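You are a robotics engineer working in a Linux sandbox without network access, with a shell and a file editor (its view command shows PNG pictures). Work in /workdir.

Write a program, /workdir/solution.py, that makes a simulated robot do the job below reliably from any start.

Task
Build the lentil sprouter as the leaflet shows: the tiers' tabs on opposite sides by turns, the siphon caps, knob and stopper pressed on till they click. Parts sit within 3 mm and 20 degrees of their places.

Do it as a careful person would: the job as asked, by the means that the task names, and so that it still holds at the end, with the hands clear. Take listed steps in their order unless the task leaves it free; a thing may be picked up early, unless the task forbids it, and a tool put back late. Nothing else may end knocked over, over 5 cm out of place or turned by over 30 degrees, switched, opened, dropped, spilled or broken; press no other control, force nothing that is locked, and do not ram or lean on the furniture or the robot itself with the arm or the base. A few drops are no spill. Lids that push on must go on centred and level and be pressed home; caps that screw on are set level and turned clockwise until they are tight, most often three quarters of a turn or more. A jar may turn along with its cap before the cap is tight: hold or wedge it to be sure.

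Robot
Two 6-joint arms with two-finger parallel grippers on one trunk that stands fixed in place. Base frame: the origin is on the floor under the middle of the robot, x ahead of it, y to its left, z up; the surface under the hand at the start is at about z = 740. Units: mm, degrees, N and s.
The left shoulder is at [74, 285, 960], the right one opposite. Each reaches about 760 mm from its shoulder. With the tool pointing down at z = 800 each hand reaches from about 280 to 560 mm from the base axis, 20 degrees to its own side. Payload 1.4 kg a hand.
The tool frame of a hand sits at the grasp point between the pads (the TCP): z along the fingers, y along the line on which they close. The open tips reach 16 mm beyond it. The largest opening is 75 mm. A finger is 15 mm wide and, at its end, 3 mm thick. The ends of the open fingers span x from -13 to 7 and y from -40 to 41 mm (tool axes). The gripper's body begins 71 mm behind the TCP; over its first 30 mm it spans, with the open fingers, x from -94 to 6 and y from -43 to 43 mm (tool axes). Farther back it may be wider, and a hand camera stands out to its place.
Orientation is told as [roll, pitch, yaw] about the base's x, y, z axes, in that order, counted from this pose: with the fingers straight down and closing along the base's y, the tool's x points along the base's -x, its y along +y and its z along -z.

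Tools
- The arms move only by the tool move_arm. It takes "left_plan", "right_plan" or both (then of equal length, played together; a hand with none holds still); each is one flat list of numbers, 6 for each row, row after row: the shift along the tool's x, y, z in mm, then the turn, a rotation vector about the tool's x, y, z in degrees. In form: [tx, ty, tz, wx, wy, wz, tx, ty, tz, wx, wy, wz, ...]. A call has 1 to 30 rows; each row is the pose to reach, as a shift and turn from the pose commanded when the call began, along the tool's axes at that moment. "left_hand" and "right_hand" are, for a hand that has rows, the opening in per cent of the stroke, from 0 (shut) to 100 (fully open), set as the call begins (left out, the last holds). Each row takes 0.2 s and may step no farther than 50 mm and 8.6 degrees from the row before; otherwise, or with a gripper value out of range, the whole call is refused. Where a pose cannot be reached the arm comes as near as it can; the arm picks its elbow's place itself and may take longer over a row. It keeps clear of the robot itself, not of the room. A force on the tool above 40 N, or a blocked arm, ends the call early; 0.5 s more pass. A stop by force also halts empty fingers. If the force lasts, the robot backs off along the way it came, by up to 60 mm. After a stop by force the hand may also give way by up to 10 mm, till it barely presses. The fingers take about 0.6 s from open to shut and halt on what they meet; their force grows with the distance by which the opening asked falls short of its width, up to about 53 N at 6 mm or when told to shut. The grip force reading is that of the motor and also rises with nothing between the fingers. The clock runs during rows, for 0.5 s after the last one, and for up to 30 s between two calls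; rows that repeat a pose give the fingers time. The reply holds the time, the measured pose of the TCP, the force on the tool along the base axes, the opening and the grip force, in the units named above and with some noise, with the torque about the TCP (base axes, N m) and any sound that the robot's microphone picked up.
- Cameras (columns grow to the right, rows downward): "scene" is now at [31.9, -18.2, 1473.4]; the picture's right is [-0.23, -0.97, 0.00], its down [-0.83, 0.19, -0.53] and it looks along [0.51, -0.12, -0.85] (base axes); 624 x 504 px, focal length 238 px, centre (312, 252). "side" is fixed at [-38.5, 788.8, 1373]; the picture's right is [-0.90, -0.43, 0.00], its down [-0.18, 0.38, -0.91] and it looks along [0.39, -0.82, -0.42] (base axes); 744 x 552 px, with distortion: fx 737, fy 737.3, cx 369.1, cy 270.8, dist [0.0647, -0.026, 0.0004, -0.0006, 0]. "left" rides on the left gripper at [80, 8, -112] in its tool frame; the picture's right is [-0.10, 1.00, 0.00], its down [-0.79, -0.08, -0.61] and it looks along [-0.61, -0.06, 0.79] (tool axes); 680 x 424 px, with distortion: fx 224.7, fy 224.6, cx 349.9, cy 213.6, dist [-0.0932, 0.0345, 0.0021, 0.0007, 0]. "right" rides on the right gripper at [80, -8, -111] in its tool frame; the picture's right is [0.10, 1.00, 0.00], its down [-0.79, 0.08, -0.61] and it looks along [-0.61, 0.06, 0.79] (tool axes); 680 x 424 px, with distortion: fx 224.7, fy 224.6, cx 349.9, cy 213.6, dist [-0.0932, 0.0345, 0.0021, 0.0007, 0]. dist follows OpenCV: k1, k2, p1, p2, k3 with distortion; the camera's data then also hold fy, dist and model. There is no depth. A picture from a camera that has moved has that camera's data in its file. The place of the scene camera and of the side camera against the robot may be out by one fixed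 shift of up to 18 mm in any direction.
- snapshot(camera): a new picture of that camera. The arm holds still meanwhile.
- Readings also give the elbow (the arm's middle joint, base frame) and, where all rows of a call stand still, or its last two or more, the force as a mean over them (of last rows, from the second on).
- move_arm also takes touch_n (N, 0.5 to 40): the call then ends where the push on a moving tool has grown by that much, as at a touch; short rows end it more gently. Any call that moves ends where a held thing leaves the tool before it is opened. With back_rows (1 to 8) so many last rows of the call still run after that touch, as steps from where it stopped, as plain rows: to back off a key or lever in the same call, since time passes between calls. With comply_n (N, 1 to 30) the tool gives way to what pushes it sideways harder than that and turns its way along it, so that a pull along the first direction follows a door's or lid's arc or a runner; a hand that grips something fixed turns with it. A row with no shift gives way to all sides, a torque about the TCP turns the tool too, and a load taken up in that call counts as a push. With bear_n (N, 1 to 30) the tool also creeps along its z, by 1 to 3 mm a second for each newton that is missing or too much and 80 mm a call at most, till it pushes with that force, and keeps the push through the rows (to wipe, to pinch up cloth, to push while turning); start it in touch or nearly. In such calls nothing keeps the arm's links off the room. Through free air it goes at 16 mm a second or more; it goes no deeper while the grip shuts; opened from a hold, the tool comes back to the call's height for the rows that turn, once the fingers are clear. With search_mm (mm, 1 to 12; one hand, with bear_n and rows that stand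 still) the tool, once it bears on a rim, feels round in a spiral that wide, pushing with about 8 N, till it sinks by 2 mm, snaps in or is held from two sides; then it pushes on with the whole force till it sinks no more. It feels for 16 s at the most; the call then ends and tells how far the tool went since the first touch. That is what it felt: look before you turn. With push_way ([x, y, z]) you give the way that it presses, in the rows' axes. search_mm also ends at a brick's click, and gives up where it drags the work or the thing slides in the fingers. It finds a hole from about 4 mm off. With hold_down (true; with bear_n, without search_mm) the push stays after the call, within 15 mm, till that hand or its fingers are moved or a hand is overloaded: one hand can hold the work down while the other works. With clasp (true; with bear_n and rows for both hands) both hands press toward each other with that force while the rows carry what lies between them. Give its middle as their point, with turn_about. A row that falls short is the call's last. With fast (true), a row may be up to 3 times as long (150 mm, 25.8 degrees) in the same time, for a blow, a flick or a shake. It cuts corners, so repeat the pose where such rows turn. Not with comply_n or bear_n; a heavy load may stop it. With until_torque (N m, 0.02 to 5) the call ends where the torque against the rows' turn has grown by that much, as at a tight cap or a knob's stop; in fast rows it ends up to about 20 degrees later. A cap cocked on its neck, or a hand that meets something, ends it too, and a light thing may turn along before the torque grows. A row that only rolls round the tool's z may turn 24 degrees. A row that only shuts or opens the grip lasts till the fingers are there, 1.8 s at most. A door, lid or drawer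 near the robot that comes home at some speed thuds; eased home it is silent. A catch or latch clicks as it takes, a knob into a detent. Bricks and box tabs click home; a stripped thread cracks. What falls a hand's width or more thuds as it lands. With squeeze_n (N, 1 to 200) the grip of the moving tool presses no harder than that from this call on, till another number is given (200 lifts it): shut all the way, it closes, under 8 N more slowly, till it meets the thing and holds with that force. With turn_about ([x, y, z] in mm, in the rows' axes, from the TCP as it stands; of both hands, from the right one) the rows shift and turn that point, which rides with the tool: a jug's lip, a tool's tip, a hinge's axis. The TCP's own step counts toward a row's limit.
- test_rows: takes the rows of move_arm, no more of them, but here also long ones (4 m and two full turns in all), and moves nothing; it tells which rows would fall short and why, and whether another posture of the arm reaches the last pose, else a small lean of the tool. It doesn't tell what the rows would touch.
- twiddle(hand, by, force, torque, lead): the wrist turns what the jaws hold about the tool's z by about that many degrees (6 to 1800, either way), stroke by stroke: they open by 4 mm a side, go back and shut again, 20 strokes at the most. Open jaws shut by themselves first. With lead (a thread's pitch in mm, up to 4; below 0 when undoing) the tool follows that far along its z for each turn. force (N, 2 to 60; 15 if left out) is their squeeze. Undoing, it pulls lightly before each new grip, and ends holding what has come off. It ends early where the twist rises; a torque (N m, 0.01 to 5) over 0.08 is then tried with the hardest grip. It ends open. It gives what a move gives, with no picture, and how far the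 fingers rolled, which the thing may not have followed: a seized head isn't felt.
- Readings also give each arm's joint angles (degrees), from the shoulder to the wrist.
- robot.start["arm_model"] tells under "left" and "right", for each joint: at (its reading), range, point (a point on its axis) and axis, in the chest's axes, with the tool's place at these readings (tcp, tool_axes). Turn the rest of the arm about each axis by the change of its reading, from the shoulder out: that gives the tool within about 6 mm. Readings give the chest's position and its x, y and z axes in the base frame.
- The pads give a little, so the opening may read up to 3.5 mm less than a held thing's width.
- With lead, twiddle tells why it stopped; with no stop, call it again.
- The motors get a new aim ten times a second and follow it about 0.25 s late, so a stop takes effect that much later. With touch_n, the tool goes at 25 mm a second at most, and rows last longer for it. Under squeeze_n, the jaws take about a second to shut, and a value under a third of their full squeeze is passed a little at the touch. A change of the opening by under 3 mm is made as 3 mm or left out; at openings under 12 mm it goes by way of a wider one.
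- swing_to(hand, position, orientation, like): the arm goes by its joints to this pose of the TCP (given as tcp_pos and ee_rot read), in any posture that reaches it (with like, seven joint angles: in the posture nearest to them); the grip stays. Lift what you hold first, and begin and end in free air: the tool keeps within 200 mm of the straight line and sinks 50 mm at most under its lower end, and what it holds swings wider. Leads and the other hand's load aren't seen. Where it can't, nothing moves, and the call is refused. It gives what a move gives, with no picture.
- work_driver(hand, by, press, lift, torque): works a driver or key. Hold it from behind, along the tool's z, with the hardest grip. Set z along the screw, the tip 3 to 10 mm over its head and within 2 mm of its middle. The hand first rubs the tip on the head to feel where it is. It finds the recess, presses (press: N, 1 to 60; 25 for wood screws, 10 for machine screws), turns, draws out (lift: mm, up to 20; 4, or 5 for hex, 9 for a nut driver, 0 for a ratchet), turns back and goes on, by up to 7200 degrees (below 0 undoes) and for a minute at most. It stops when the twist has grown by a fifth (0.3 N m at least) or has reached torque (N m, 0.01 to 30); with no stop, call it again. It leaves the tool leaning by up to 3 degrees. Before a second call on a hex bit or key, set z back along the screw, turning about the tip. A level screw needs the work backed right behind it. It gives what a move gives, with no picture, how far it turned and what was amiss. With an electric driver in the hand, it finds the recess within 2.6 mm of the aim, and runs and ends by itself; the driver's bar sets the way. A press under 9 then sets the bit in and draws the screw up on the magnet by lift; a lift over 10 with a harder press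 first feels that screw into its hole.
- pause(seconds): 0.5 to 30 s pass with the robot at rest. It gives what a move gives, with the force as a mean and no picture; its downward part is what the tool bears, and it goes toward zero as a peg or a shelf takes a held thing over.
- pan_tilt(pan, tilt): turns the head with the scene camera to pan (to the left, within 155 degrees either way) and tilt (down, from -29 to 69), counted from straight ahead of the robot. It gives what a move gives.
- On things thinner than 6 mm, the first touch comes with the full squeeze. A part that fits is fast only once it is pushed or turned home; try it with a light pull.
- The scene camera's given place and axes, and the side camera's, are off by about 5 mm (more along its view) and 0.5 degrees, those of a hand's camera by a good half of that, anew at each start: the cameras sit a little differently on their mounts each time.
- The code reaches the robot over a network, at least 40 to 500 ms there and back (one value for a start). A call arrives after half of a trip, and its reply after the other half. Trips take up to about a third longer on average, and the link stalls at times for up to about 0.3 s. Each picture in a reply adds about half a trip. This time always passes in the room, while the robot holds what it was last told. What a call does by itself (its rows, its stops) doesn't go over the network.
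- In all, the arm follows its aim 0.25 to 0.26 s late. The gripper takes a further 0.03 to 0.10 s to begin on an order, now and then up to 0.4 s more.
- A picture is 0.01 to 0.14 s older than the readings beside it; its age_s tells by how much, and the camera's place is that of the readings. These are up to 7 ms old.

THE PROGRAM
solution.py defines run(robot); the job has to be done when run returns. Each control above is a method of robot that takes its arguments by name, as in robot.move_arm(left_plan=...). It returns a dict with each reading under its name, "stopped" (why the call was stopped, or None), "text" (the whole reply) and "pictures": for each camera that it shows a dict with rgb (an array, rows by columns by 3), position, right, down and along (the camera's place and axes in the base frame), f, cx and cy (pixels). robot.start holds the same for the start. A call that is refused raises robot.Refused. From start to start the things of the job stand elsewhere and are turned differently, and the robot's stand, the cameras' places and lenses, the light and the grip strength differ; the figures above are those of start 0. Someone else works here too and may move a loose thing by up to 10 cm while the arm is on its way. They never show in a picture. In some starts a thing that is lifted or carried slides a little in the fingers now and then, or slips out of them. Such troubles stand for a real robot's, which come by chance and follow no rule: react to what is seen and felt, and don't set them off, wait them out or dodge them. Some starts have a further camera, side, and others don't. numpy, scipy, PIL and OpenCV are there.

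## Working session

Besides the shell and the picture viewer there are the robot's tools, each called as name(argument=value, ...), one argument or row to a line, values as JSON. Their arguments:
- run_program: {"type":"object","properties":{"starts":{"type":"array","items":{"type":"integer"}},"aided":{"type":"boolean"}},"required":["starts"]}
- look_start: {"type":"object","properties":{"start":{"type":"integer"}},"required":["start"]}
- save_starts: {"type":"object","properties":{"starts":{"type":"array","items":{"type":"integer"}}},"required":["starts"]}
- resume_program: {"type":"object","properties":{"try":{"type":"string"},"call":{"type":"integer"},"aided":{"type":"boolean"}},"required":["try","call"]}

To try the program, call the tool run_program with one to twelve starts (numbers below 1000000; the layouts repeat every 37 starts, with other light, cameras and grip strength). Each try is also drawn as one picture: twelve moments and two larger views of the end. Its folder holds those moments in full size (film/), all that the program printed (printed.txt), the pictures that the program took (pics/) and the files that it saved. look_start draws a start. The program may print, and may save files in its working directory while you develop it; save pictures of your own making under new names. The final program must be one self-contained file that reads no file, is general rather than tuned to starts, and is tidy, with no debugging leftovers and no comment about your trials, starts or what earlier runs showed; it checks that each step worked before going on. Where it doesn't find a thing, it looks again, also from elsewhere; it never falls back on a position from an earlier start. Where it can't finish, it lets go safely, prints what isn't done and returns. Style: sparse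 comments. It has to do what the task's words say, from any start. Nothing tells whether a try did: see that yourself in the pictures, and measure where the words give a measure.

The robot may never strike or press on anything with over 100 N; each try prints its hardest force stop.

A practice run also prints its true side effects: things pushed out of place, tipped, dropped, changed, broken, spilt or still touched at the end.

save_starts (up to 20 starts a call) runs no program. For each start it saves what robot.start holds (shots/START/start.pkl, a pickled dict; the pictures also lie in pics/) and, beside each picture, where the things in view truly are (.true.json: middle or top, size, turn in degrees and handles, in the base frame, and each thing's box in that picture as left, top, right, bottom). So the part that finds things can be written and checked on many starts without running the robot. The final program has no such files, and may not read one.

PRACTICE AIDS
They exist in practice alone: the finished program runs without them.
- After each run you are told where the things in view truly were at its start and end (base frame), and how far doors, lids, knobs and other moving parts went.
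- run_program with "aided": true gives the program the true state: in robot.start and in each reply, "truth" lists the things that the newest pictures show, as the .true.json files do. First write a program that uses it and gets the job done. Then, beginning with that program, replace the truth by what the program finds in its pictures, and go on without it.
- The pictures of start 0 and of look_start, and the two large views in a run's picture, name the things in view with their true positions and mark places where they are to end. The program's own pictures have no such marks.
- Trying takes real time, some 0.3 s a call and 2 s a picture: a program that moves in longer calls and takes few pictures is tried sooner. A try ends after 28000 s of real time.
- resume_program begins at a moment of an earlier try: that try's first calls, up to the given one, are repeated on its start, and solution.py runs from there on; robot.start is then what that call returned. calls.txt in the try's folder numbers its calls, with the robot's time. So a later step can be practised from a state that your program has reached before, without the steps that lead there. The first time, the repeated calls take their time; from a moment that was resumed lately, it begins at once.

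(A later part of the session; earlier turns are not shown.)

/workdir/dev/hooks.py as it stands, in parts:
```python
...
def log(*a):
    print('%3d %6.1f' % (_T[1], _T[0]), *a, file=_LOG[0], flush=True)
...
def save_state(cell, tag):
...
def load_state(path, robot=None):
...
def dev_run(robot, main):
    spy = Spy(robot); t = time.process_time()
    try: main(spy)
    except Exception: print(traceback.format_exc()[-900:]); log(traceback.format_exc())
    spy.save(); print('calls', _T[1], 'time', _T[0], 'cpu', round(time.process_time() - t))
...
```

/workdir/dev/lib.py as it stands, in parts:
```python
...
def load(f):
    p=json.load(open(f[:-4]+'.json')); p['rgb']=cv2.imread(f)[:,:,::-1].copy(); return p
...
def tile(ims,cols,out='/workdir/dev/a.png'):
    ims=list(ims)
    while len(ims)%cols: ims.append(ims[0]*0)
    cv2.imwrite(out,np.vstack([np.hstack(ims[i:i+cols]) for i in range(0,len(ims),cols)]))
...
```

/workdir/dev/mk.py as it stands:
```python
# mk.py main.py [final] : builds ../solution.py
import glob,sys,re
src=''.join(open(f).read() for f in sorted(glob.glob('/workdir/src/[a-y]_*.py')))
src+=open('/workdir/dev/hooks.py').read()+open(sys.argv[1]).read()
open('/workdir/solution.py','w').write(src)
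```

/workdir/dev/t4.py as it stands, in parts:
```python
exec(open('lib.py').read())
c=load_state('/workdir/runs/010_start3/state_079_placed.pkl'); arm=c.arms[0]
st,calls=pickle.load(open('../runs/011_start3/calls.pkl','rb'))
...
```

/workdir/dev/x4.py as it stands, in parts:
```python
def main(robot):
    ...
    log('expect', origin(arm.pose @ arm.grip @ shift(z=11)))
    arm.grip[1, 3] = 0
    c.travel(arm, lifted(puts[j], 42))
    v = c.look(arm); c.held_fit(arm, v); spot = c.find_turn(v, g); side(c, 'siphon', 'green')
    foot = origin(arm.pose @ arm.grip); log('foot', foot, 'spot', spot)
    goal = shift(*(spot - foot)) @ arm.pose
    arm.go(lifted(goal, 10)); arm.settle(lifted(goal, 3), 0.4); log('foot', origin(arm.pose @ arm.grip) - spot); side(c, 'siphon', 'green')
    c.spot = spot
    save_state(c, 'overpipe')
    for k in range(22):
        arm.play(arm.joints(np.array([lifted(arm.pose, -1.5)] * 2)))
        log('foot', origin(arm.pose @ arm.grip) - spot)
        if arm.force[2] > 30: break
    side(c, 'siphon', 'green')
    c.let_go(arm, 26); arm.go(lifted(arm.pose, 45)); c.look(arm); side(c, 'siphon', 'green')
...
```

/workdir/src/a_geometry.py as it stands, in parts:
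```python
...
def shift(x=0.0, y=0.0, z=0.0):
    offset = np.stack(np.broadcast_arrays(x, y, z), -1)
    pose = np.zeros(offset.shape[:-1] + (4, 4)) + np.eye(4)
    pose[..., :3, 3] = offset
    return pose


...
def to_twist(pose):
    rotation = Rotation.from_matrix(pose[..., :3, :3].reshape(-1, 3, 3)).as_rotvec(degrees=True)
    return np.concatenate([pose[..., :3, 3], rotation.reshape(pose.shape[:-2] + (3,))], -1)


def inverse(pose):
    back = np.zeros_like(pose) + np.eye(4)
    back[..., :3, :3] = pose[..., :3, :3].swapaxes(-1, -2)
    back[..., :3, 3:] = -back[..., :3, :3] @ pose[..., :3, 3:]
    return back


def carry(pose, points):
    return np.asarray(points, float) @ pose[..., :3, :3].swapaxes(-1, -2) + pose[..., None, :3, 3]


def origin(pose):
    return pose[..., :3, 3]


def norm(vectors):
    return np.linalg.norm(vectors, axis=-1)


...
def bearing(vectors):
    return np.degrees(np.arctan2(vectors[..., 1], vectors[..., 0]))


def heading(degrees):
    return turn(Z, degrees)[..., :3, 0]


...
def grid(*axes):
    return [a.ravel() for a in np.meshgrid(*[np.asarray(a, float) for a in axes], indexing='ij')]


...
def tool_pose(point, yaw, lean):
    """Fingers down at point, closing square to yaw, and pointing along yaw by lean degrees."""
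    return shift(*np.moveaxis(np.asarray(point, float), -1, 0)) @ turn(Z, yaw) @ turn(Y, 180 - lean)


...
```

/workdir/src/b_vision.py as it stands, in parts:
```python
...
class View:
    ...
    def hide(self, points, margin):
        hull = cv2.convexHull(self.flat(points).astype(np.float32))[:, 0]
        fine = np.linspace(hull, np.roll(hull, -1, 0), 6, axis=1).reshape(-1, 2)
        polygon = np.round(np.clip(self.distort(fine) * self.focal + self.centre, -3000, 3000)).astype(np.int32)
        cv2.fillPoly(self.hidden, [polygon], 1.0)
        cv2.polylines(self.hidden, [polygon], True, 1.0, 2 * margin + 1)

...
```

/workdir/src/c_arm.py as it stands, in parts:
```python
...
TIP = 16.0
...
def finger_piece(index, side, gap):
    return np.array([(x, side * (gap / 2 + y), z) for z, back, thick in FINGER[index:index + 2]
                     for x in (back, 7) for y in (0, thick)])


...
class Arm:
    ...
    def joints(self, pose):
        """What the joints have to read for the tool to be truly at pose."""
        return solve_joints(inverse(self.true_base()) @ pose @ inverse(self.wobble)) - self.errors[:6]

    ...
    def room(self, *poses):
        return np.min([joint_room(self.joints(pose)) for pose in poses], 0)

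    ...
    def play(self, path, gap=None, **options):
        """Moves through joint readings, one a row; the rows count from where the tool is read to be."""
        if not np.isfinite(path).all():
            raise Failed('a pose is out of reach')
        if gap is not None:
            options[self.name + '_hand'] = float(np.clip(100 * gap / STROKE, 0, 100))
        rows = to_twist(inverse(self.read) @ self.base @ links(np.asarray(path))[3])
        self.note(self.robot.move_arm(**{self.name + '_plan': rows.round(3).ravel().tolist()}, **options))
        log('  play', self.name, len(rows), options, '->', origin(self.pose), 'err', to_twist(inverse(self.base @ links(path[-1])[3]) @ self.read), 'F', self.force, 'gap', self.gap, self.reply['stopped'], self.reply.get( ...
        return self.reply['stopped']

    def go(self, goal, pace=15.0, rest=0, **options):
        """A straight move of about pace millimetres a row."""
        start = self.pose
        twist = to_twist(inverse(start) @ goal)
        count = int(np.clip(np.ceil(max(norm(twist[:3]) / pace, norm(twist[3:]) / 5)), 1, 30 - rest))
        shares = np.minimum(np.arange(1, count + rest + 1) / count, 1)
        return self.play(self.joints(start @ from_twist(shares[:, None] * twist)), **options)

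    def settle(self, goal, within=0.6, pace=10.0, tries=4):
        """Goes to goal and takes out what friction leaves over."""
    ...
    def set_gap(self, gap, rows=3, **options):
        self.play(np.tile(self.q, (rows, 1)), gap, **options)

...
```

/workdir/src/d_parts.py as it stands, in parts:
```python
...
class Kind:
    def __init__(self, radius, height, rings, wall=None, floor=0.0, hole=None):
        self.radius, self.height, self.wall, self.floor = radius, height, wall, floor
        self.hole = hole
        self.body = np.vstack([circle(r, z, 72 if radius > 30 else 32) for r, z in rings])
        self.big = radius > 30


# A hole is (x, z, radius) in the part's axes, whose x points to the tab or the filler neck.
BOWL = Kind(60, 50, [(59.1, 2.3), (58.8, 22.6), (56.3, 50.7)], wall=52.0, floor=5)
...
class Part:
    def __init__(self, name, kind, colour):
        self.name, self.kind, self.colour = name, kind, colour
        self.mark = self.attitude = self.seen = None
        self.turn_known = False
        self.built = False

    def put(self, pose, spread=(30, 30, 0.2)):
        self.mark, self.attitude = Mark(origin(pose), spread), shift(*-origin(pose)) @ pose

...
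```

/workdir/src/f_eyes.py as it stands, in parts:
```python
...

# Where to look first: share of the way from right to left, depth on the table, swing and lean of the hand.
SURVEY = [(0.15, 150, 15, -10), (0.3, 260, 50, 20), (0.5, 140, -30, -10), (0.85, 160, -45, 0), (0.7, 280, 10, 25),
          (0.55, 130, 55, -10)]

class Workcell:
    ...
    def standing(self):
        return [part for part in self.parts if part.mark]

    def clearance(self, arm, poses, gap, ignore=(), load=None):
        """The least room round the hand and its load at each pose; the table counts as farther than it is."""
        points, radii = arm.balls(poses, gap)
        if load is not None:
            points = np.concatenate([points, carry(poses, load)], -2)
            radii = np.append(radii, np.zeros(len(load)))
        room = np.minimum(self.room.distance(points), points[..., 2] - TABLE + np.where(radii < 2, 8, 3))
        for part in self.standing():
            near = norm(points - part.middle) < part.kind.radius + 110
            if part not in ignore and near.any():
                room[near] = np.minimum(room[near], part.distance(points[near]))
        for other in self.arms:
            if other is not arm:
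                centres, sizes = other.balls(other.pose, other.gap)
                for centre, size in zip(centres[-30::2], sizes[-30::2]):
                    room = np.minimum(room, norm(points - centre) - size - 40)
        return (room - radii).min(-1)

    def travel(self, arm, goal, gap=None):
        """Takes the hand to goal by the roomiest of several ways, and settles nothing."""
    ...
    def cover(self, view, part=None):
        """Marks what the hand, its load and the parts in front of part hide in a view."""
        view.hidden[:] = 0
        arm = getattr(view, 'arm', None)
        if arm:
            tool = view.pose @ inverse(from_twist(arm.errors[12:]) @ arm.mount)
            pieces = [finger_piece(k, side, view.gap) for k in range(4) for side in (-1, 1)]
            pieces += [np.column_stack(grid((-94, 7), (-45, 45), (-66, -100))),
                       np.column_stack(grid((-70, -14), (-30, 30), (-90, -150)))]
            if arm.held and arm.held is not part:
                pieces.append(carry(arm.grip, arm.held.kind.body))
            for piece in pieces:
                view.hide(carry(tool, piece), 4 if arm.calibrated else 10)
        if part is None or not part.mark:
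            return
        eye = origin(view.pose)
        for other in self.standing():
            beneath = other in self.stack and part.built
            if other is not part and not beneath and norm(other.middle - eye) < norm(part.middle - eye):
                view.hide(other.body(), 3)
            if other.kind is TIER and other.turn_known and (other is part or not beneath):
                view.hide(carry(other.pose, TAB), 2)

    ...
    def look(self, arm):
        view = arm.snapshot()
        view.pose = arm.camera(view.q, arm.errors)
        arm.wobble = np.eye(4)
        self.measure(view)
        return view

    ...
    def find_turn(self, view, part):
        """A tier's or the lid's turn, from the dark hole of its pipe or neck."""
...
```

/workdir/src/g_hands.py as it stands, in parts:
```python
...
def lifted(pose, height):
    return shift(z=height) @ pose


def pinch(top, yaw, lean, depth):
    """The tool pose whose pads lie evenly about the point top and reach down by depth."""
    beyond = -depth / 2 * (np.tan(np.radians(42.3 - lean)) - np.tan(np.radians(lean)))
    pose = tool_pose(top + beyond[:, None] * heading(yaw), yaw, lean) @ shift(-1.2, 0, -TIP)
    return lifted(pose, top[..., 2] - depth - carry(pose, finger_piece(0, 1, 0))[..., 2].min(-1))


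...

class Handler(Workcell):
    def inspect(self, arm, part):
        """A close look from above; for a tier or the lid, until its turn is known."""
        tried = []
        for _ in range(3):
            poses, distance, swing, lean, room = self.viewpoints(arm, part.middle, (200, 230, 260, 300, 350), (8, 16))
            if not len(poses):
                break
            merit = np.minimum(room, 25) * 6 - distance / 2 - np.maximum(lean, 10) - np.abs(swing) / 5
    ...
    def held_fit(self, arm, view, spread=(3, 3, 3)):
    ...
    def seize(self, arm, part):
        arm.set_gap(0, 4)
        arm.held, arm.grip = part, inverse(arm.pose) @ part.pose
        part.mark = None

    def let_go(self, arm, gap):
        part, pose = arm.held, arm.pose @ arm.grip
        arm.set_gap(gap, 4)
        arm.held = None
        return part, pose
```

```bash
cd /workdir
python - <<'E'
import re
p='src/d_parts.py'; s=open(p).read()
s=s.replace('''    def __init__(self, radius, height, rings, wall=None, floor=0.0, hole=None):
        self.radius, self.height, self.wall, self.floor = radius, height, wall, floor
        self.hole = hole
''','''    def __init__(self, radius, height, rings, hold, wall=None, floor=0.0, hole=None):
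        self.radius, self.height, self.wall, self.floor, self.hole = radius, height, wall, floor, hole
        self.hold_top, self.hold_depth, self.width = hold
        self.opening = max(self.width + 15, 24)
''')
s=s[:s.index('# A hole is')]+'''# Rings are (radius, z). A hold is the top of what the fingers take, how deep they reach, and its width.
# A hole is (x, z, radius) in the part's axes, whose x points to the tab or the filler neck.
BOWL = Kind(60, 50, [(59.1, 2.3), (58.8, 22.6), (56.3, 50.7)], (50, 20, 7), wall=52.0, floor=5)
TIER = Kind(55, 42, [(54.05, 4.5), (54.55, 42)], (42, 20, 3), wall=52.0, floor=7, hole=(23.5, 29.5, 2.8))
LID = Kind(55, 11, [(54.9, 9.4), (54.9, 10.9)], (24, 10, 9), hole=(33.3, 20.5, 6.5))
CAP = Kind(9, 22, [(8.3, 0.6), (8.75, 20.7), (7.5, 22.2)], (22, 14, 17))
KNOB = Kind(13, 28, [(12.5, 0.4), (12.9, 26), (11.75, 27.7)], (28, 17, 25))
STOPPER = Kind(10.5, 23, [(5.8, 0), (9.5, 8.3), (10.3, 13), (9, 22.8)], (23, 11, 20))
'''+s[s.index('TAB = '):]
open(p,'w').write(s)
p='src/g_hands.py'; s=open(p).read()
a=s.index('def pinch'); b=s.index('class Handler')
s=s[:a]+'''def pinch(top, yaw, lean, depth, beyond=0.0):
    """The tool pose whose fingertips lie about the plumb line through top and reach down by depth."""
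    pose = tool_pose(top + np.asarray(beyond)[..., None] * heading(yaw), yaw, lean) @ shift(0, 0, 3 - TIP)
    return lifted(pose, top[..., 2] - depth - carry(pose, finger_piece(0, 1, 0))[..., 2].min(-1))


def grips(arm, kind, foot):
    """Tool poses that hold an upright part, with their yaw and their style, which is lean and side."""
    swing, lean, side = grid(np.arange(-110, 111, 10), np.arange(-5, 56, 5), (-1, 1) if kind.wall else (0,))
    yaw = bearing(foot - origin(arm.base)) + swing
    top = foot + [0, 0, kind.hold_top]
    if not kind.wall:
        return pinch(top, yaw, lean, kind.hold_depth), yaw, lean, side
    # The flat pads have to lie evenly on the curved wall.
    beyond = -kind.hold_depth / 2 * (np.tan(np.radians(42 - lean)) - np.tan(np.radians(lean)))
    rim = top + (side * (kind.wall + 1.7))[:, None] * heading(yaw + 90)
    return pinch(rim, yaw, lean, kind.hold_depth, beyond), yaw, lean, side


'''+s[b:]
open(p,'w').write(s)
p='src/f_eyes.py'; s=open(p).read()
s=s.replace('''        for part in self.standing():
            near = norm(points - part.middle) < part.kind.radius + 110
''','''        room = np.minimum(room, norm(np.maximum(np.abs(points - PLATFORM[0]) - PLATFORM[1], 0)))
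        for part in self.standing():
            near = norm(points - part.middle) < part.kind.radius + 110
''')
s=s.replace('''SURVEY = [''','''PLATFORM = np.array([(40, 0, 875), (120, 415, 20)])
SURVEY = [''')
s=s.replace('''# Where to look first: share of the way from right to left, depth on the table, swing and lean of the hand.
PLATFORM = np.array([(40, 0, 875), (120, 415, 20)])
''','''# Middle and half size of the plate that carries the arms.
PLATFORM = np.array([(40, 0, 875), (120, 415, 20)])
# Where to look first: share of the way from right to left, depth on the table, swing and lean of the hand.
''')
s=s.replace("view.hide(carry(tool, piece), 4 if arm.calibrated else 10)","view.hide(carry(tool, piece), 10 if not arm.calibrated else 2 if part is arm.held else 4)")
open(p,'w').write(s)
E
cat > dev/x5.py <<'E'
def hover(c, arm, g, put):
    for back in (14,):
        c.travel(arm, lifted(shift(*back * heading(bearing(-put[:3, 0]))) @ put, 38))
        v = c.look(arm); c.held_fit(arm, v); spot = c.find_turn(v, g); side(c, 'siphon', 'green')
    return spot
def main(robot):
    c = load_state('/workdir/runs/010_start3/state_079_placed.pkl', robot); c.__class__ = Handler
    arm = c.arms[0]; g = c.tiers[0]
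    arm.expected[14] -= 0.6
    g.put(shift(*g.mark.point[:2], 784)); g.turn_known = False
    c.inspect(arm, g)
    cap = [p for p in c.caps if p.upright][0]
    c.inspect(arm, cap)
    picks, yaw, lean, _ = grips(arm, CAP, cap.mark.point)
    puts, yaw2, _, _ = grips(arm, CAP, origin(g.pose @ shift(23.5, 0, 9.5)))
    m1 = np.minimum(arm.room(picks, lifted(picks, 30)), 12) * 3 + np.minimum(np.minimum(c.clearance(arm, picks, 32, [cap]), c.clearance(arm, picks, 17, [cap])), 12) * 5 - np.abs(yaw) / 20
    m2 = np.minimum(arm.room(puts, lifted(puts, 45)), 12) * 3 + np.minimum(c.clearance(arm, puts, 26), 8) * 5 - np.abs(yaw2) / 20
    M = m1[:, None] + m2[None] - 1000 * (lean[:, None] != lean[None]) - np.abs(lean - 10)[:, None] / 4
    i, j = np.unravel_index(np.argmax(M), M.shape); log('plan', yaw[i], yaw2[j], lean[i], m1[i], m2[j])
    rel = inverse(cap.pose) @ picks[i]
    c.travel(arm, lifted(picks[i], 30), 32); c.look(arm)
    arm.settle(lifted(cap.pose @ rel, 14), 1.0); arm.go(cap.pose @ rel, 7)
    c.look(arm)
    c.seize(arm, cap); log('grip', to_twist(arm.grip))
    arm.go(lifted(arm.pose, 40)); v = c.look(arm); c.held_fit(arm, v); c.held_fit(arm, v, (3, 0.01, 0.01)); side(c, 'siphon')
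    log('expect', origin(arm.pose @ arm.grip @ shift(z=11)))
    arm.grip[1, 3] = 0
    spot = hover(c, arm, g, puts[j])
    foot = origin(arm.pose @ arm.grip); log('foot', foot, 'spot', spot)
    goal = shift(*(spot - foot)) @ arm.pose
    arm.go(lifted(goal, 10)); arm.settle(lifted(goal, 3), 0.4); log('foot', origin(arm.pose @ arm.grip) - spot); side(c, 'siphon', 'green')
    c.spot = spot
    save_state(c, 'overpipe')
    for k in range(22):
        arm.play(arm.joints(np.array([lifted(arm.pose, -1.5)] * 2)))
        log('foot', origin(arm.pose @ arm.grip) - spot)
        if arm.force[2] > 30: break
    log(arm.reply['text'][-600:], list(arm.reply))
    side(c, 'siphon', 'green')
    arm.go(lifted(arm.pose, 4))
    c.let_go(arm, 26); arm.go(lifted(arm.pose, 45)); c.look(arm); side(c, 'siphon', 'green')
def run(robot): dev_run(robot, main)
E
cd dev; python mk.py x5.py
```

```text
(no output)
```

resume_program(
  try="010_start3",
  call=79,
  aided=true,
)

```text
start 3: the program ran to its end; ended at 159 s after 53 calls; force stops 0; side effects: none; picture: runs/013_start3/film.png
truly, at the start (base frame, mm): sprouter catch bowl middle [508.0, -189.0, 765.0], turned -89.0 degrees; green sprouting tier middle [540.0, -360.0, 761.0], turned -9.0 degrees; yellow sprouting tier middle [367.0, 39.0, 761.0], turned 49.0 degrees; orange sprouting tier middle [533.0, -13.0, 761.0], turned 29.0 degrees; sprouter lid middle [366.0, -381.0, 752.0], turned -69.0 degrees; siphon cap middle [368.0, -132.0, 749.0], turned -97.0 degrees; siphon cap middle [341.0, -223.0, 749.0], turned -52.0 degrees; siphon cap middle [436.0, -291.0, 751.0], turned -102.0 degrees; wooden lid knob middle [287.0, -79.0, 754.0], turned 59.0 degrees; filler stopper middle [285.0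, -168.0, 752.0], turned 62.0 degrees; vent cap middle [307.0, 188.0, 748.0], turned -89.0 degrees; stuffer crosshead middle [402.0, 250.0, 751.0], turned -85.0 degrees; hand wheel middle [497.0, 186.0, 752.0], turned -89.0 degrees; wing nut middle [310.0, 328.0, 750.0], turned -59.0 degrees; stuffer piston middle [541.0, 282.0, 822.0], turned -149.0 degrees; wing nut middle [309.0, 413.0, 750.0], turned -119.0 degrees
truly, at the end (base frame, mm): sprouter catch bowl middle [449.0, -203.0, 765.0], turned -86.0 degrees; green sprouting tier middle [449.0, -212.0, 805.0], turned -89.0 degrees; yellow sprouting tier middle [367.0, 39.0, 761.0], turned 49.0 degrees; orange sprouting tier middle [533.0, -13.0, 761.0], turned 29.0 degrees; sprouter lid middle [366.0, -381.0, 752.0], turned -69.0 degrees; siphon cap middle [368.0, -132.0, 749.0], turned -97.0 degrees; siphon cap middle [341.0, -223.0, 749.0], turned -52.0 degrees; siphon cap middle [449.0, -226.0, 805.0], turned 51.0 degrees; wooden lid knob middle [287.0, -79.0, 754.0], turned 59.0 degrees; filler stopper middle [285.0, -168.0, 752.0], turned 62.0 degrees; leaflet middle [757.0, -185.0, 873.0], turned -89.0 degrees; wing nut middle [309.0, 413.0, 750.0], turned -119.0 degrees; wing nut middle [310.0, 328.0, 750.0], turned -59.0 degrees; stuffing nozzle middle [339.0, 514.0, 751.0], turned -89.0 degrees; vent cap middle [307.0, 188.0, 748.0], turned -89.0 degrees; piston seal middle [401.0, 640.0, 745.0], turned -89.0 degrees
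calls 132 time 158.8 cpu 2
```

```bash
cd /workdir; grep -v -e sight -e 'miss' -e '749.0\]' runs/013_start3/out.txt | cut -c1-200 | sed -n '4,200p'
```

```text
 81  105.4 travel right [ 491.93 -324.83  827.75] [-5.7  63.12 45.53 79.02 88.   22.09] cost 223 room 20 33
 82  108.5   play right 11 {} -> [ 491.56 -324.51  827.01] err [ 0.4   0.11  0.85 -0.13  0.34 -0.2 ] F [ 1.5 -0.2  0.6] gap 25.9 None None
 83  108.5 plan -108.88425191318058 40.50267616111671 -5.0 77.58596281197809 71.3490273256506
 83  108.5 travel right [ 433.26 -293.8   794.48] [ -6.65  31.03 110.8   35.59  86.8  101.43] cost 794 room 7 33
 84  113.8   play right 21 {'right_hand': 42.666666666666664} -> [ 435.91 -294.07  796.69] err [ 0.78  2.68 -2.21 -0.6  -0.25  0.04] F [-0.2  0.   0.3] gap 31.9 None None
 86  114.9   play right 2 {} -> [ 432.24 -293.59  778.11] err [-0.17 -1.03  0.31 -0.1  -0.04  0.15] F [ 1.2 -0.1  0.8] gap 31.9 None None
 87  115.7   play right 1 {} -> [ 433.47 -293.32  777.46] err [ 0.44 -0.    1.09  0.19  0.15  0.26] F [-1.5  0.9  0.6] gap 31.9 None None
 88  116.4   play right 1 {} -> [ 433.26 -293.41  778.04] err [ 0.32 -0.14  0.47  0.11  0.06 -0.04] F [ 0.4 -0.6 -0.4] gap 31.9 None None
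 89  117.4   play right 2 {} -> [ 433.67 -294.    766.93] err [ 0.05  0.5  -2.43  0.11  0.06 -0.04] F [-0.7  0.   0.8] gap 31.9 None None
 91  119.0   play right 4 {'right_hand': 0.0} -> [ 432.73 -293.7   765.71] err [ 0.11 -0.81  0.78  0.09 -0.    0.1 ] F [ 0.  -0.2  0.4] gap 16.8 None None
 91  119.0 grip [ -1.03   0.63  25.57 143.87 102.73   6.18]
 92  120.2   play right 3 {} -> [ 432.58 -293.3   803.45] err [ 0.2  -0.31  2.28  0.01  0.   -0.1 ] F [-0.1 -1.  -0.7] gap 16.8 None None
 93  120.2   held siphon cap shown 0.38 q 0.48 [ 0.19 -1.71 -0.94] sd [1.06 2.54 4.47]
 93  120.2   held siphon cap shown 0.45 q 0.41 [-3.18  0.   -0.  ] sd [0.44 2.94 4.81]
 94  120.2 TRUTH siphon cap [436.0, -291.0, 788.0] yaw -102.0 tilt 0 [777.0, 799.0]
 94  120.2 expect [ 433.69 -292.78  788.78]
 94  120.2 travel right [ 458.7  -218.39  855.79] [ 16.37  47.03  67.38  68.38  93.4  -24.98] cost 689 room 2 33
 95  125.0   play right 19 {} -> [ 396.11 -250.66  877.64] err [-0.19  0.69 -2.1  -0.93 -0.27  0.31] F [-0.8  0.6 -0.1] gap 16.8 None None
 96  129.4   play right 19 {} -> [ 458.12 -217.64  854.69] err [-0.14  1.01  1.11 -0.2   0.43 -0.15] F [ 1.3  0.7 -0.9] gap 16.6 None None
 97  129.4   held siphon cap shown 0.40 q 0.46 [-0.29  0.35  0.02] sd [ 8.79  9.09 19.36]
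 97  129.4     turn green tier d 172 strength 0.86 rival 0.02 yaw 268.5 -> -91.2 r 24.0
 98  129.4 TRUTH green sprouting tier [450.0, -212.0, 805.0] yaw -89.0 tilt 0 [784.0, 826.0]
 98  129.4 TRUTH siphon cap [461.0, -216.0, 840.0] yaw 51.0 tilt 3 [828.0, 851.0]
 98  129.4 foot [ 458.37 -218.92  829.94] spot [ 447.86 -228.5   813.4 ]
 99  130.6   play right 2 {} -> [ 447.16 -227.94  847.52] err [ 1.36  1.    1.56 -0.21  0.25 -0.21] F [2.2 0.7 0.1] gap 16.6 None None
100  131.4   play right 1 {} -> [ 449.23 -227.82  844.28] err [ 0.06 -0.38 -2.33 -0.02 -0.14 -0.1 ] F [ 0.1 -1.2  1.1] gap 16.6 None None
101  132.1   play right 1 {} -> [ 449.51 -227.75  841.59] err [-0.44 -0.42  0.34 -0.02 -0.14 -0.1 ] F [ 0.1 -1.2  0.3] gap 16.6 None None
102  132.9   play right 1 {} -> [ 449.12 -227.36  841.51] err [-0.42  0.14  0.43 -0.04  0.07  0.19] F [-0.9 -0.8  0.6] gap 16.6 None None
103  133.6   play right 1 {} -> [ 448.59 -228.07  841.09] err [ 0.39 -0.04  0.89  0.26  0.17  0.19] F [1.5 0.4 1. ] gap 16.6 None None
103  133.6 foot [-0.3  -0.51  2.14]
104  133.6 TRUTH green sprouting tier [450.0, -212.0, 805.0] yaw -89.0 tilt 0 [784.0, 826.0]
104  133.6 TRUTH siphon cap [450.0, -225.0, 825.0] yaw 51.0 tilt 3 [814.0, 837.0]
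105  134.7   play right 2 {} -> [ 448.47 -228.87  839.71] err [ 0.63 -0.54 -0.03 -0.01  0.1   0.1 ] F [0.6 0.2 0.4] gap 16.6 None None
105  134.7 foot [-0.46 -1.33  0.76]
106  135.6   play right 2 {} -> [ 448.77 -228.68  839.2 ] err [-0.25 -0.09 -1.03  0.   -0.1   0.  ] F [ 0.8 -0.3  0.5] gap 16.6 None None
106  135.6 foot [-0.13 -1.12  0.25]
107  136.6   play right 2 {} -> [ 448.66 -228.79  838.21] err [ 0.2  -0.03 -0.49  0.    0.    0.  ] F [-0.6 -0.4 -0.3] gap 16.6 None None
107  136.6 foot [-0.24 -1.23 -0.75]
108  137.5   play right 2 {} -> [ 448.65 -228.79  837.9 ] err [ 0.12 -0.05 -1.2   0.01 -0.   -0.1 ] F [ 0.  -0.4  0.2] gap 16.6 None None
108  137.5 foot [-0.24 -1.23 -1.05]
109  138.5   play right 2 {} -> [ 448.24 -229.1   837.01] err [ 0.57  0.01 -0.56  0.1   0.1  -0.  ] F [ 0.8 -0.1  0.9] gap 16.6 None None
109  138.5 foot [-0.66 -1.6  -1.94]
110  139.4   play right 2 {} -> [ 448.32 -229.23  835.11] err [-0.02 -0.13  0.4   0.1   0.1  -0.  ] F [-0.9  0.   0.2] gap 16.6 None None
110  139.4 foot [-0.58 -1.79 -3.84]
111  140.4   play right 2 {} -> [ 447.89 -229.25  832.71] err [ 0.25  0.29  0.91  0.   -0.1   0.  ] F [-0.5  0.7  0.1] gap 16.6 None None
111  140.4 foot [-0.98 -1.79 -6.24]
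112  141.3   play right 2 {} -> [ 448.19 -229.17  831.22] err [-0.27 -0.13 -0.02  0.    0.1  -0.  ] F [-0.7 -0.6  1.1] gap 16.6 None None
112  141.3 foot [-0.72 -1.74 -7.73]
113  142.3   play right 2 {} -> [ 447.87 -228.79  829.72] err [-0.02  0.49 -0.02  0.01 -0.1  -0.1 ] F [-0.5  0.1 -0.9] gap 16.6 None None
113  142.3 foot [-0.99 -1.33 -9.23]
114  143.2   play right 2 {} -> [ 447.87 -228.52  828.32] err [-0.17  0.22 -0.13  0.    0.1  -0.  ] F [-2.3 -0.9  0. ] gap 16.6 None None
114  143.2 foot [ -1.03  -1.09 -10.62]
115  144.2   play right 2 {} -> [ 447.86 -228.63  827.13] err [ 0.11 -0.09 -0.29  0.    0.    0.  ] F [-0.7 -0.6 -0.4] gap 16.6 None None
115  144.2 foot [ -1.04  -1.2  -11.82]
116  145.2   play right 2 {} -> [ 447.74 -228.75  825.03] err [ 0.11  0.01  0.61 -0.01 -0.1   0.1 ] F [ 0.9 -0.1 -1. ] gap 16.6 None None
116  145.2 foot [ -1.13  -1.29 -13.92]
117  146.1   play right 2 {} -> [ 447.31 -229.25  823.34] err [ 0.63 -0.11  0.25  0.    0.    0.  ] F [ 0.  -0.4 -0.9] gap 16.6 None None
117  146.1 foot [ -1.56  -1.79 -15.61]
118  147.1   play right 2 {} -> [ 447.51 -228.97  822.44] err [-0.28  0.06 -0.63  0.    0.    0.  ] F [-1.5 -0.5  0.5] gap 16.6 None None
118  147.1 foot [ -1.36  -1.51 -16.51]
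119  148.0   play right 2 {} -> [ 447.5  -229.08  821.75] err [ 0.15 -0.11 -0.79  0.    0.    0.  ] F [1.5 0.7 3.8] gap 16.6 None None
119  148.0 foot [ -1.37  -1.61 -17.2 ]
120  149.0   play right 2 {} -> [ 447.49 -229.18  821.05] err [ 0.15 -0.11 -0.79  0.    0.    0.  ] F [-0.8 -0.1  4.8] gap 16.6 None None
120  149.0 foot [ -1.38  -1.72 -17.9 ]
121  149.9   play right 2 {} -> [ 447.38 -229.29  820.74] err [ 0.26 -0.06 -1.19  0.1   0.    0.  ] F [2.5 1.9 7.3] gap 16.6 None None
121  149.9 foot [ -1.46  -1.86 -18.21]
122  150.9   play right 2 {} -> [ 447.38 -229.2   819.65] err [-0.01  0.05 -0.41  0.    0.    0.  ] F [1.9 1.3 9.2] gap 16.6 None None
122  150.9 foot [ -1.46  -1.78 -19.3 ]
123  151.8   play right 2 {} -> [ 447.37 -229.11  819.43] err [ 0.06  0.02 -1.31  0.11 -0.   -0.1 ] F [1.2 0.6 9.9] gap 16.6 None None
123  151.8 foot [ -1.44  -1.72 -19.51]
124  152.8   play right 2 {} -> [ 447.27 -229.33  818.83] err [ 0.3  -0.13 -0.88  0.1   0.1  -0.  ] F [ 2.5  1.8 14.4] gap 16.6 None None
124  152.8 foot [ -1.55  -2.   -20.11]
125  153.7   play right 2 {} -> [ 447.17 -228.94  818.43] err [-0.08  0.31 -1.13  0.    0.    0.  ] F [ 0.8  0.4 14.5] gap 16.6 None None
125  153.7 foot [ -1.65  -1.61 -20.51]
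126  154.7   play right 2 {} -> [ 447.26 -229.72  818.34] err [ 0.59 -0.73 -1.33  0.    0.1  -0.  ] F [ 2.9  2.1 16.9] gap 16.6 None None
126  154.7 foot [ -1.59  -2.42 -20.6 ]
126  154.7 left_joint angles: [-60.0, -12.1, 0.0, 106.5, 85.5, 90.1, 0.1]
left_elbow: [41.9, 270.1, 1218.1]
right_tcp_pos: [449.2, -222.3, 818.0]
right_ee_rot: [-2.5, 4.9, 41.4]
right_contact_force: [2.9, 2.1, 16.9]
right_wrist_torque: [0.08, 0.17, -0.02]
right_finger_gap: 16.6
right_gripper_force: 53.9
right_joint angles: [15.9, 46.8, 0.0, 77.2, 59.3, 94.4, -25.5]
right_elbow: [263.9, -241.9, 1141.0]
right joints allow a turn about the tool's z of: [150.0, -90.0]
chest position: [-0.2, 0.2, 960.1]
chest axes: [[1.0, 0.0, 0.0002], [0.0, 1.0, -0.0002], [-0.0002, 0.0002, 1.0]]
head pan, tilt: [-17.1, 60.1] ['stopped', 'text', 'time_s', 'left_tcp_pos', 'left_ee_rot', 'left_contact_force', 'left_wrist_torque', 'left_finger_gap', 'left_gripper_force', 'left_joint angles', 'lef
127  154.7 TRUTH green sprouting tier [449.0, -212.0, 805.0] yaw -89.0 tilt 0 [784.0, 826.0]
127  154.7 TRUTH siphon cap [449.0, -226.0, 805.0] yaw 51.0 tilt 3 [794.0, 817.0]
128  155.5   play right 1 {} -> [ 447.57 -229.81  819.24] err [-0.48 -0.12  3.09 -0.   -0.   -0.  ] F [ 2.9  1.1 12.3] gap 16.6 None None
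129  157.5   play right 4 {'right_hand': 34.666666666666664} -> [ 447.08 -229.71  820.34] err [ 0.4   0.36 -1.09  0.11  0.2  -0.11] F [-0.2 -0.8  1. ] gap 26.7 None None
130  158.8   play right 4 {} -> [ 447.47 -229.49  855.13] err [-1.5   0.39 10.12 -0.11 -0.3   0.11] F [-0.2  0.1 -0.4] gap 26.7 None None
132  158.8 TRUTH green sprouting tier [449.0, -212.0, 805.0] yaw -89.0 tilt 0 [784.0, 826.0]
132  158.8 TRUTH siphon cap [449.0, -226.0, 805.0] yaw 51.0 tilt 0 [794.0, 816.0]
```

```bash
cd /workdir; ls runs/013_start3/*.pkl; sed -n '103,106p;125,128p' runs/013_start3/calls.txt | cut -c1-150; cat > dev/x6.py <<'E'
def main(robot):
    c = load_state('/workdir/runs/013_start3/state_104_overpipe.pkl', robot); c.__class__ = Handler
    arm = c.arms[0]; g = c.tiers[0]; spot = c.spot
    for k in range(16):
        arm.play(arm.joints(np.array([lifted(arm.pose, -1.5)] * 2)))
        log('foot', origin(arm.pose @ arm.grip) - spot, arm.reply['text'][:80].replace('\n', '|'))
        if arm.force[2] > 33: break
    log(list(arm.reply))
    side(c, 'siphon', 'green')
    arm.go(lifted(arm.pose, 14))
    c.let_go(arm, 26); arm.go(lifted(arm.pose, 45)); c.look(arm); side(c, 'siphon', 'green')
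def run(robot): dev_run(robot, main)
E
cd dev; python mk.py x6.py
```

```text
runs/013_start3/calls.pkl
runs/013_start3/state_104_overpipe.pkl
103 133.6 s move_arm
104 133.7 s snapshot
105 134.7 s move_arm
106 135.6 s move_arm
125 153.7 s move_arm
126 154.7 s move_arm
127 154.7 s snapshot
128 155.5 s move_arm
```

resume_program(
  try="013_start3",
  call=126,
  aided=true,
)

```text
start 3: the program ran to its end; ended at 171 s after 18 calls; force stops 0; side effects: none; picture: runs/014_start3/film.png
truly, at the start (base frame, mm): sprouter catch bowl middle [508.0, -189.0, 765.0], turned -89.0 degrees; green sprouting tier middle [540.0, -360.0, 761.0], turned -9.0 degrees; yellow sprouting tier middle [367.0, 39.0, 761.0], turned 49.0 degrees; orange sprouting tier middle [533.0, -13.0, 761.0], turned 29.0 degrees; sprouter lid middle [366.0, -381.0, 752.0], turned -69.0 degrees; siphon cap middle [368.0, -132.0, 749.0], turned -97.0 degrees; siphon cap middle [341.0, -223.0, 749.0], turned -52.0 degrees; siphon cap middle [436.0, -291.0, 751.0], turned -102.0 degrees; wooden lid knob middle [287.0, -79.0, 754.0], turned 59.0 degrees; filler stopper middle [285.0, -168.0, 752.0], turned 62.0 degrees; vent cap middle [307.0, 188.0, 748.0], turned -89.0 degrees; stuffer crosshead middle [402.0, 250.0, 751.0], turned -85.0 degrees; hand wheel middle [497.0, 186.0, 752.0], turned -89.0 degrees; wing nut middle [310.0, 328.0, 750.0], turned -59.0 degrees; stuffer piston middle [541.0, 282.0, 822.0], turned -149.0 degrees; wing nut middle [309.0, 413.0, 750.0], turned -119.0 degrees
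truly, at the end (base frame, mm): sprouter catch bowl middle [449.0, -203.0, 765.0], turned -86.0 degrees; green sprouting tier middle [449.0, -213.0, 805.0], turned -89.0 degrees; yellow sprouting tier middle [367.0, 39.0, 761.0], turned 49.0 degrees; orange sprouting tier middle [533.0, -13.0, 761.0], turned 29.0 degrees; sprouter lid middle [366.0, -381.0, 752.0], turned -69.0 degrees; siphon cap middle [368.0, -132.0, 749.0], turned -97.0 degrees; siphon cap middle [341.0, -223.0, 749.0], turned -52.0 degrees; siphon cap middle [449.0, -227.0, 805.0], turned 49.0 degrees; wooden lid knob middle [287.0, -79.0, 754.0], turned 59.0 degrees; filler stopper middle [285.0, -168.0, 752.0], turned 62.0 degrees; leaflet middle [757.0, -185.0, 873.0], turned -89.0 degrees; wing nut middle [309.0, 413.0, 750.0], turned -119.0 degrees; wing nut middle [310.0, 328.0, 750.0], turned -59.0 degrees; stuffing nozzle middle [339.0, 514.0, 751.0], turned -89.0 degrees; vent cap middle [307.0, 188.0, 748.0], turned -89.0 degrees; piston seal middle [401.0, 640.0, 745.0], turned -89.0 degrees
calls 122 time 170.3 cpu 0
```

```bash
cd /workdir; grep -v -e sight -e 'miss' -e '749.0\]' runs/014_start3/out.txt | cut -c1-700
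```

```text
105  155.8   play right 2 {} -> [ 447.87 -229.53  818.34] err [ 0.14  0.08 -1.3   0.01 -0.   -0.1 ] F [ 1.3  1.3 17.4] gap 16.8 None None
105  155.8 foot [ -0.98  -2.24 -20.61] time_s: 155.8|left_tcp_pos: [144.9, 447.6, 1018.7]|left_ee_rot: [0.1, -0.1, 60.2
106  156.8   play right 2 {} -> [ 447.75 -230.13  818.03] err [ 0.59 -0.44 -1.14  0.09  0.    0.1 ] F [ 2.7  1.7 20.3] gap 16.8 None None
106  156.8 foot [ -1.07  -2.86 -20.91] time_s: 156.8|left_tcp_pos: [144.9, 447.6, 1018.7]|left_ee_rot: [0.1, -0.1, 60.2
107  157.8   play right 2 {} -> [ 447.54 -230.14  817.43] err [ 0.25  0.09 -0.89  0.11  0.1  -0.1 ] F [ 2.4  2.2 22.1] gap 16.8 None None
107  157.8 foot [ -1.28  -2.94 -21.51] time_s: 157.8|left_tcp_pos: [144.8, 447.6, 1018.7]|left_ee_rot: [0.1, -0.1, 60.2
108  158.7   play right 2 {} -> [ 447.54 -230.15  817.23] err [ 0.13 -0.07 -1.3   0.    0.    0.  ] F [ 1.3  1.6 23.1] gap 16.8 None None
108  158.7 foot [ -1.28  -2.94 -21.71] time_s: 158.7|left_tcp_pos: [144.9, 447.6, 1018.7]|left_ee_rot: [0.1, -0.1, 60.2
109  159.7   play right 2 {} -> [ 446.43 -230.53  816.46] err [ 1.17  0.39 -0.62 -0.1   0.2  -0.01] F [ 2.6  1.8 24.2] gap 16.8 None None
109  159.7 foot [ -2.49  -3.35 -22.48] time_s: 159.7|left_tcp_pos: [144.9, 447.6, 1018.7]|left_ee_rot: [0.1, -0.1, 60.2
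110  160.6   play right 2 {} -> [ 445.93 -230.63  816.07] err [ 0.56  0.2  -1.07  0.    0.2  -0.01] F [ 2.   1.8 26.6] gap 16.8 None None
110  160.6 foot [ -3.06  -3.51 -22.85] time_s: 160.6|left_tcp_pos: [144.8, 447.6, 1018.7]|left_ee_rot: [0.1, -0.1, 60.2
111  161.6   play right 2 {} -> [ 445.72 -230.94  815.68] err [ 0.47 -0.15 -1.06  0.11  0.2  -0.11] F [ 1.9  2.5 27.1] gap 16.8 None None
111  161.6 foot [ -3.3   -3.91 -23.25] time_s: 161.6|left_tcp_pos: [144.9, 447.6, 1018.7]|left_ee_rot: [0.1, -0.1, 60.2
112  162.5   play right 2 {} -> [ 445.11 -230.85  814.49] err [ 0.43  0.45 -0.29  0.    0.1  -0.  ] F [ 4.   3.2 28.6] gap 16.8 None None
112  162.5 foot [ -3.94  -3.85 -24.43] time_s: 162.5|left_tcp_pos: [144.8, 447.6, 1018.7]|left_ee_rot: [0.1, -0.1, 60.2
113  163.5   play right 2 {} -> [ 444.91 -230.95  814.  ] err [ 0.34  0.01 -0.98  0.    0.1  -0.  ] F [ 2.4  3.5 28.8] gap 16.8 None None
113  163.5 foot [ -4.18  -3.98 -24.92] time_s: 163.5|left_tcp_pos: [144.8, 447.6, 1018.7]|left_ee_rot: [0.1, -0.1, 60.2
114  164.4   play right 2 {} -> [ 444.5  -231.06  812.61] err [ 0.39  0.18 -0.07  0.    0.1  -0.  ] F [ 4.1  4.4 30.8] gap 16.8 None None
114  164.4 foot [ -4.63  -4.12 -26.3 ] time_s: 164.4|left_tcp_pos: [144.8, 447.6, 1018.7]|left_ee_rot: [0.1, -0.1, 60.2
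115  165.4   play right 2 {} -> [ 444.19 -231.26  811.43] err [ 0.41  0.03 -0.27 -0.1   0.2  -0.01] F [ 2.4  2.7 30.1] gap 16.8 None None
115  165.4 foot [ -5.03  -4.35 -27.47] time_s: 165.4|left_tcp_pos: [144.8, 447.6, 1018.7]|left_ee_rot: [0.1, -0.1, 60.2
116  166.3   play right 2 {} -> [ 443.99 -231.36  811.04] err [ 0.35  0.   -1.07  0.    0.1  -0.  ] F [ 3.9  4.  34.3] gap 16.8 None None
116  166.3 foot [ -5.27  -4.48 -27.86] time_s: 166.3|left_tcp_pos: [144.8, 447.6, 1018.7]|left_ee_rot: [0.1, -0.1, 60.2
116  166.3 ['stopped', 'text', 'time_s', 'left_tcp_pos', 'left_ee_rot', 'left_contact_force', 'left_wrist_torque', 'left_finger_gap', 'left_gripper_force', 'left_joint angles', 'left_elbow', 'right_tcp_pos', 'right_ee_rot', 'right_contact_force', 'right_wrist_torque', 'right_finger_gap', 'right_gripper_force', 'right_joint angles', 'right_elbow', "right joints allow a turn about the tool's z of", 'chest position', 'chest axes', 'head pan, tilt', 'truth', 'pictures']
117  166.3 TRUTH green sprouting tier [449.0, -213.0, 805.0] yaw -89.0 tilt 0 [784.0, 826.0]
117  166.3 TRUTH siphon cap [449.0, -227.0, 805.0] yaw 49.0 tilt 0 [794.0, 816.0]
118  167.2   play right 1 {} -> [ 447.45 -230.56  817.43] err [-4.06 -1.28  7.21  0.3  -0.8   0.04] F [ 4.3  3.6 21. ] gap 16.8 None None
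119  169.1   play right 4 {'right_hand': 34.666666666666664} -> [ 446.85 -230.54  819.22] err [ 0.62  0.31 -1.77  0.21  0.09 -0.1 ] F [-0.8  0.2 -0.1] gap 25.8 None None
120  170.3   play right 3 {} -> [ 446.4  -229.56  848.24] err [-2.06  1.92 15.82 -0.62 -0.79  0.24] F [ 1.7  0.9 -0.2] gap 25.8 None None
122  170.3 TRUTH green sprouting tier [449.0, -213.0, 805.0] yaw -89.0 tilt 0 [784.0, 826.0]
122  170.3 TRUTH siphon cap [449.0, -227.0, 805.0] yaw 49.0 tilt 0 [794.0, 816.0]
```

```bash
cd /workdir; python - <<'E'
import pickle
for run in ('013','014'):
    st,calls=pickle.load(open(f'runs/{run}_start3/calls.pkl','rb'))
    base=None
    for k,(name,kw,r) in enumerate(calls):
        if name!='move_arm': continue
        keys=set(r)
        base=base or keys
        lines=[l for l in r['text'].split('\n') if not l.startswith(('time_s','left','right','chest','head','truth'))]
        if keys-base or lines: print(run,k+80,keys-base,[l[:200] for l in lines])
E
cat runs/013_start3/printed.txt | tail; ls runs/013_start3/pics | tail -20
```

```text
013 91 {'left_mean force', 'right_mean force'} []
013 122 {'heard'} ['heard: snap']
013 129 {'left_mean force', 'right_mean force'} []
014 94 {'left_mean force', 'right_mean force'} []
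calls 132 time 158.8 cpu 2
105_right.json
105_right.png
111_right.json
111_right.png
114_right.json
114_right.png
115_side.json
115_side.png
119_right.json
119_right.png
120_side.json
120_side.png
127_side.json
127_side.png
152_side.json
152_side.png
157_right.json
157_right.png
158_side.json
158_side.png
```

```bash
cd /workdir; sed -i "s/self.reply.get('sound'))  # dev/self.reply.get('heard'), [l for l in self.reply['text'].split('\\\\n') if not l.startswith(('time_s', 'left', 'right', 'chest', 'head', 'truth', 'heard'))])  # dev/" src/c_arm.py; grep -n "heard" src/c_arm.py | cut -c1-60; cat > dev/x6.py <<'E'
def main(robot):
    c = load_state('/workdir/runs/013_start3/state_104_overpipe.pkl', robot); c.__class__ = Handler
    arm = c.arms[0]; g = c.tiers[0]; spot = c.spot
    home = shift(*(spot - origin(arm.pose @ arm.grip))) @ arm.pose
    for dx, dy in ((2.5, 0), (-2.5, 0), (0, 2.5), (0, -2.5), (4, 0), (-4, 0), (0, 4), (0, -4)):
        at = shift(dx, dy) @ home
        arm.go(lifted(at, 5), 3); arm.settle(lifted(at, 3.5), 0.5)
        log('OFF', dx, dy, origin(arm.pose @ arm.grip) - spot)
        arm.go(lifted(arm.pose, -14), 2, touch_n=5)
        log('RES', dx, dy, origin(arm.pose @ arm.grip) - spot, arm.force)
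        side(c, 'siphon', 'green')
        arm.go(shift(z=5 - (origin(arm.pose @ arm.grip) - spot)[2]) @ arm.pose, 4)
    at = shift(4, 4) @ home
    arm.go(lifted(at, 5), 3); arm.settle(lifted(at, 2.5), 0.5)
    arm.play(np.tile(arm.q, (3, 1)), bear_n=12, search_mm=8, push_way=list(-arm.pose[2, :3]))
    log('RES search', origin(arm.pose @ arm.grip) - spot, arm.force)
    side(c, 'siphon', 'green')
    arm.set_gap(0, 2)
    log('RES after', origin(arm.pose @ arm.grip) - spot, arm.force)
def run(robot): dev_run(robot, main)
E
cd dev; python mk.py x6.py
```

```text
99:        log('  play', self.name, len(rows), options, '->'
```

resume_program(
  try="013_start3",
  call=104,
  aided=true,
)

```text
start 3: the program ran to its end; ended at 210 s after 70 calls; force stops 0; side effects: sprouter siphon3 is still touched; picture: runs/015_start3/film.png
truly, at the start (base frame, mm): sprouter catch bowl middle [508.0, -189.0, 765.0], turned -89.0 degrees; green sprouting tier middle [540.0, -360.0, 761.0], turned -9.0 degrees; yellow sprouting tier middle [367.0, 39.0, 761.0], turned 49.0 degrees; orange sprouting tier middle [533.0, -13.0, 761.0], turned 29.0 degrees; sprouter lid middle [366.0, -381.0, 752.0], turned -69.0 degrees; siphon cap middle [368.0, -132.0, 749.0], turned -97.0 degrees; siphon cap middle [341.0, -223.0, 749.0], turned -52.0 degrees; siphon cap middle [436.0, -291.0, 751.0], turned -102.0 degrees; wooden lid knob middle [287.0, -79.0, 754.0], turned 59.0 degrees; filler stopper middle [285.0, -168.0, 752.0], turned 62.0 degrees; vent cap middle [307.0, 188.0, 748.0], turned -89.0 degrees; stuffer crosshead middle [402.0, 250.0, 751.0], turned -85.0 degrees; hand wheel middle [497.0, 186.0, 752.0], turned -89.0 degrees; wing nut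 middle [310.0, 328.0, 750.0], turned -59.0 degrees; stuffer piston middle [541.0, 282.0, 822.0], turned -149.0 degrees; wing nut middle [309.0, 413.0, 750.0], turned -119.0 degrees
truly, at the end (base frame, mm): sprouter catch bowl middle [449.0, -203.0, 765.0], turned -86.0 degrees; green sprouting tier middle [450.0, -214.0, 805.0], turned -88.0 degrees; yellow sprouting tier middle [367.0, 39.0, 761.0], turned 49.0 degrees; orange sprouting tier middle [533.0, -13.0, 761.0], turned 29.0 degrees; sprouter lid middle [366.0, -381.0, 752.0], turned -69.0 degrees; siphon cap middle [368.0, -132.0, 749.0], turned -97.0 degrees; siphon cap middle [341.0, -223.0, 749.0], turned -52.0 degrees; siphon cap middle [454.0, -218.0, 823.0], turned 49.0 degrees; wooden lid knob middle [287.0, -79.0, 754.0], turned 59.0 degrees; filler stopper middle [285.0, -168.0, 752.0], turned 62.0 degrees; leaflet middle [757.0, -185.0, 873.0], turned -89.0 degrees; wing nut middle [309.0, 413.0, 750.0], turned -119.0 degrees; wing nut middle [310.0, 328.0, 750.0], turned -59.0 degrees; stuffing nozzle middle [339.0, 514.0, 751.0], turned -89.0 degrees; vent cap middle [307.0, 188.0, 748.0], turned -89.0 degrees; hand wheel middle [497.0, 186.0, 752.0], turned -89.0 degrees
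calls 174 time 209.9 cpu 1
```

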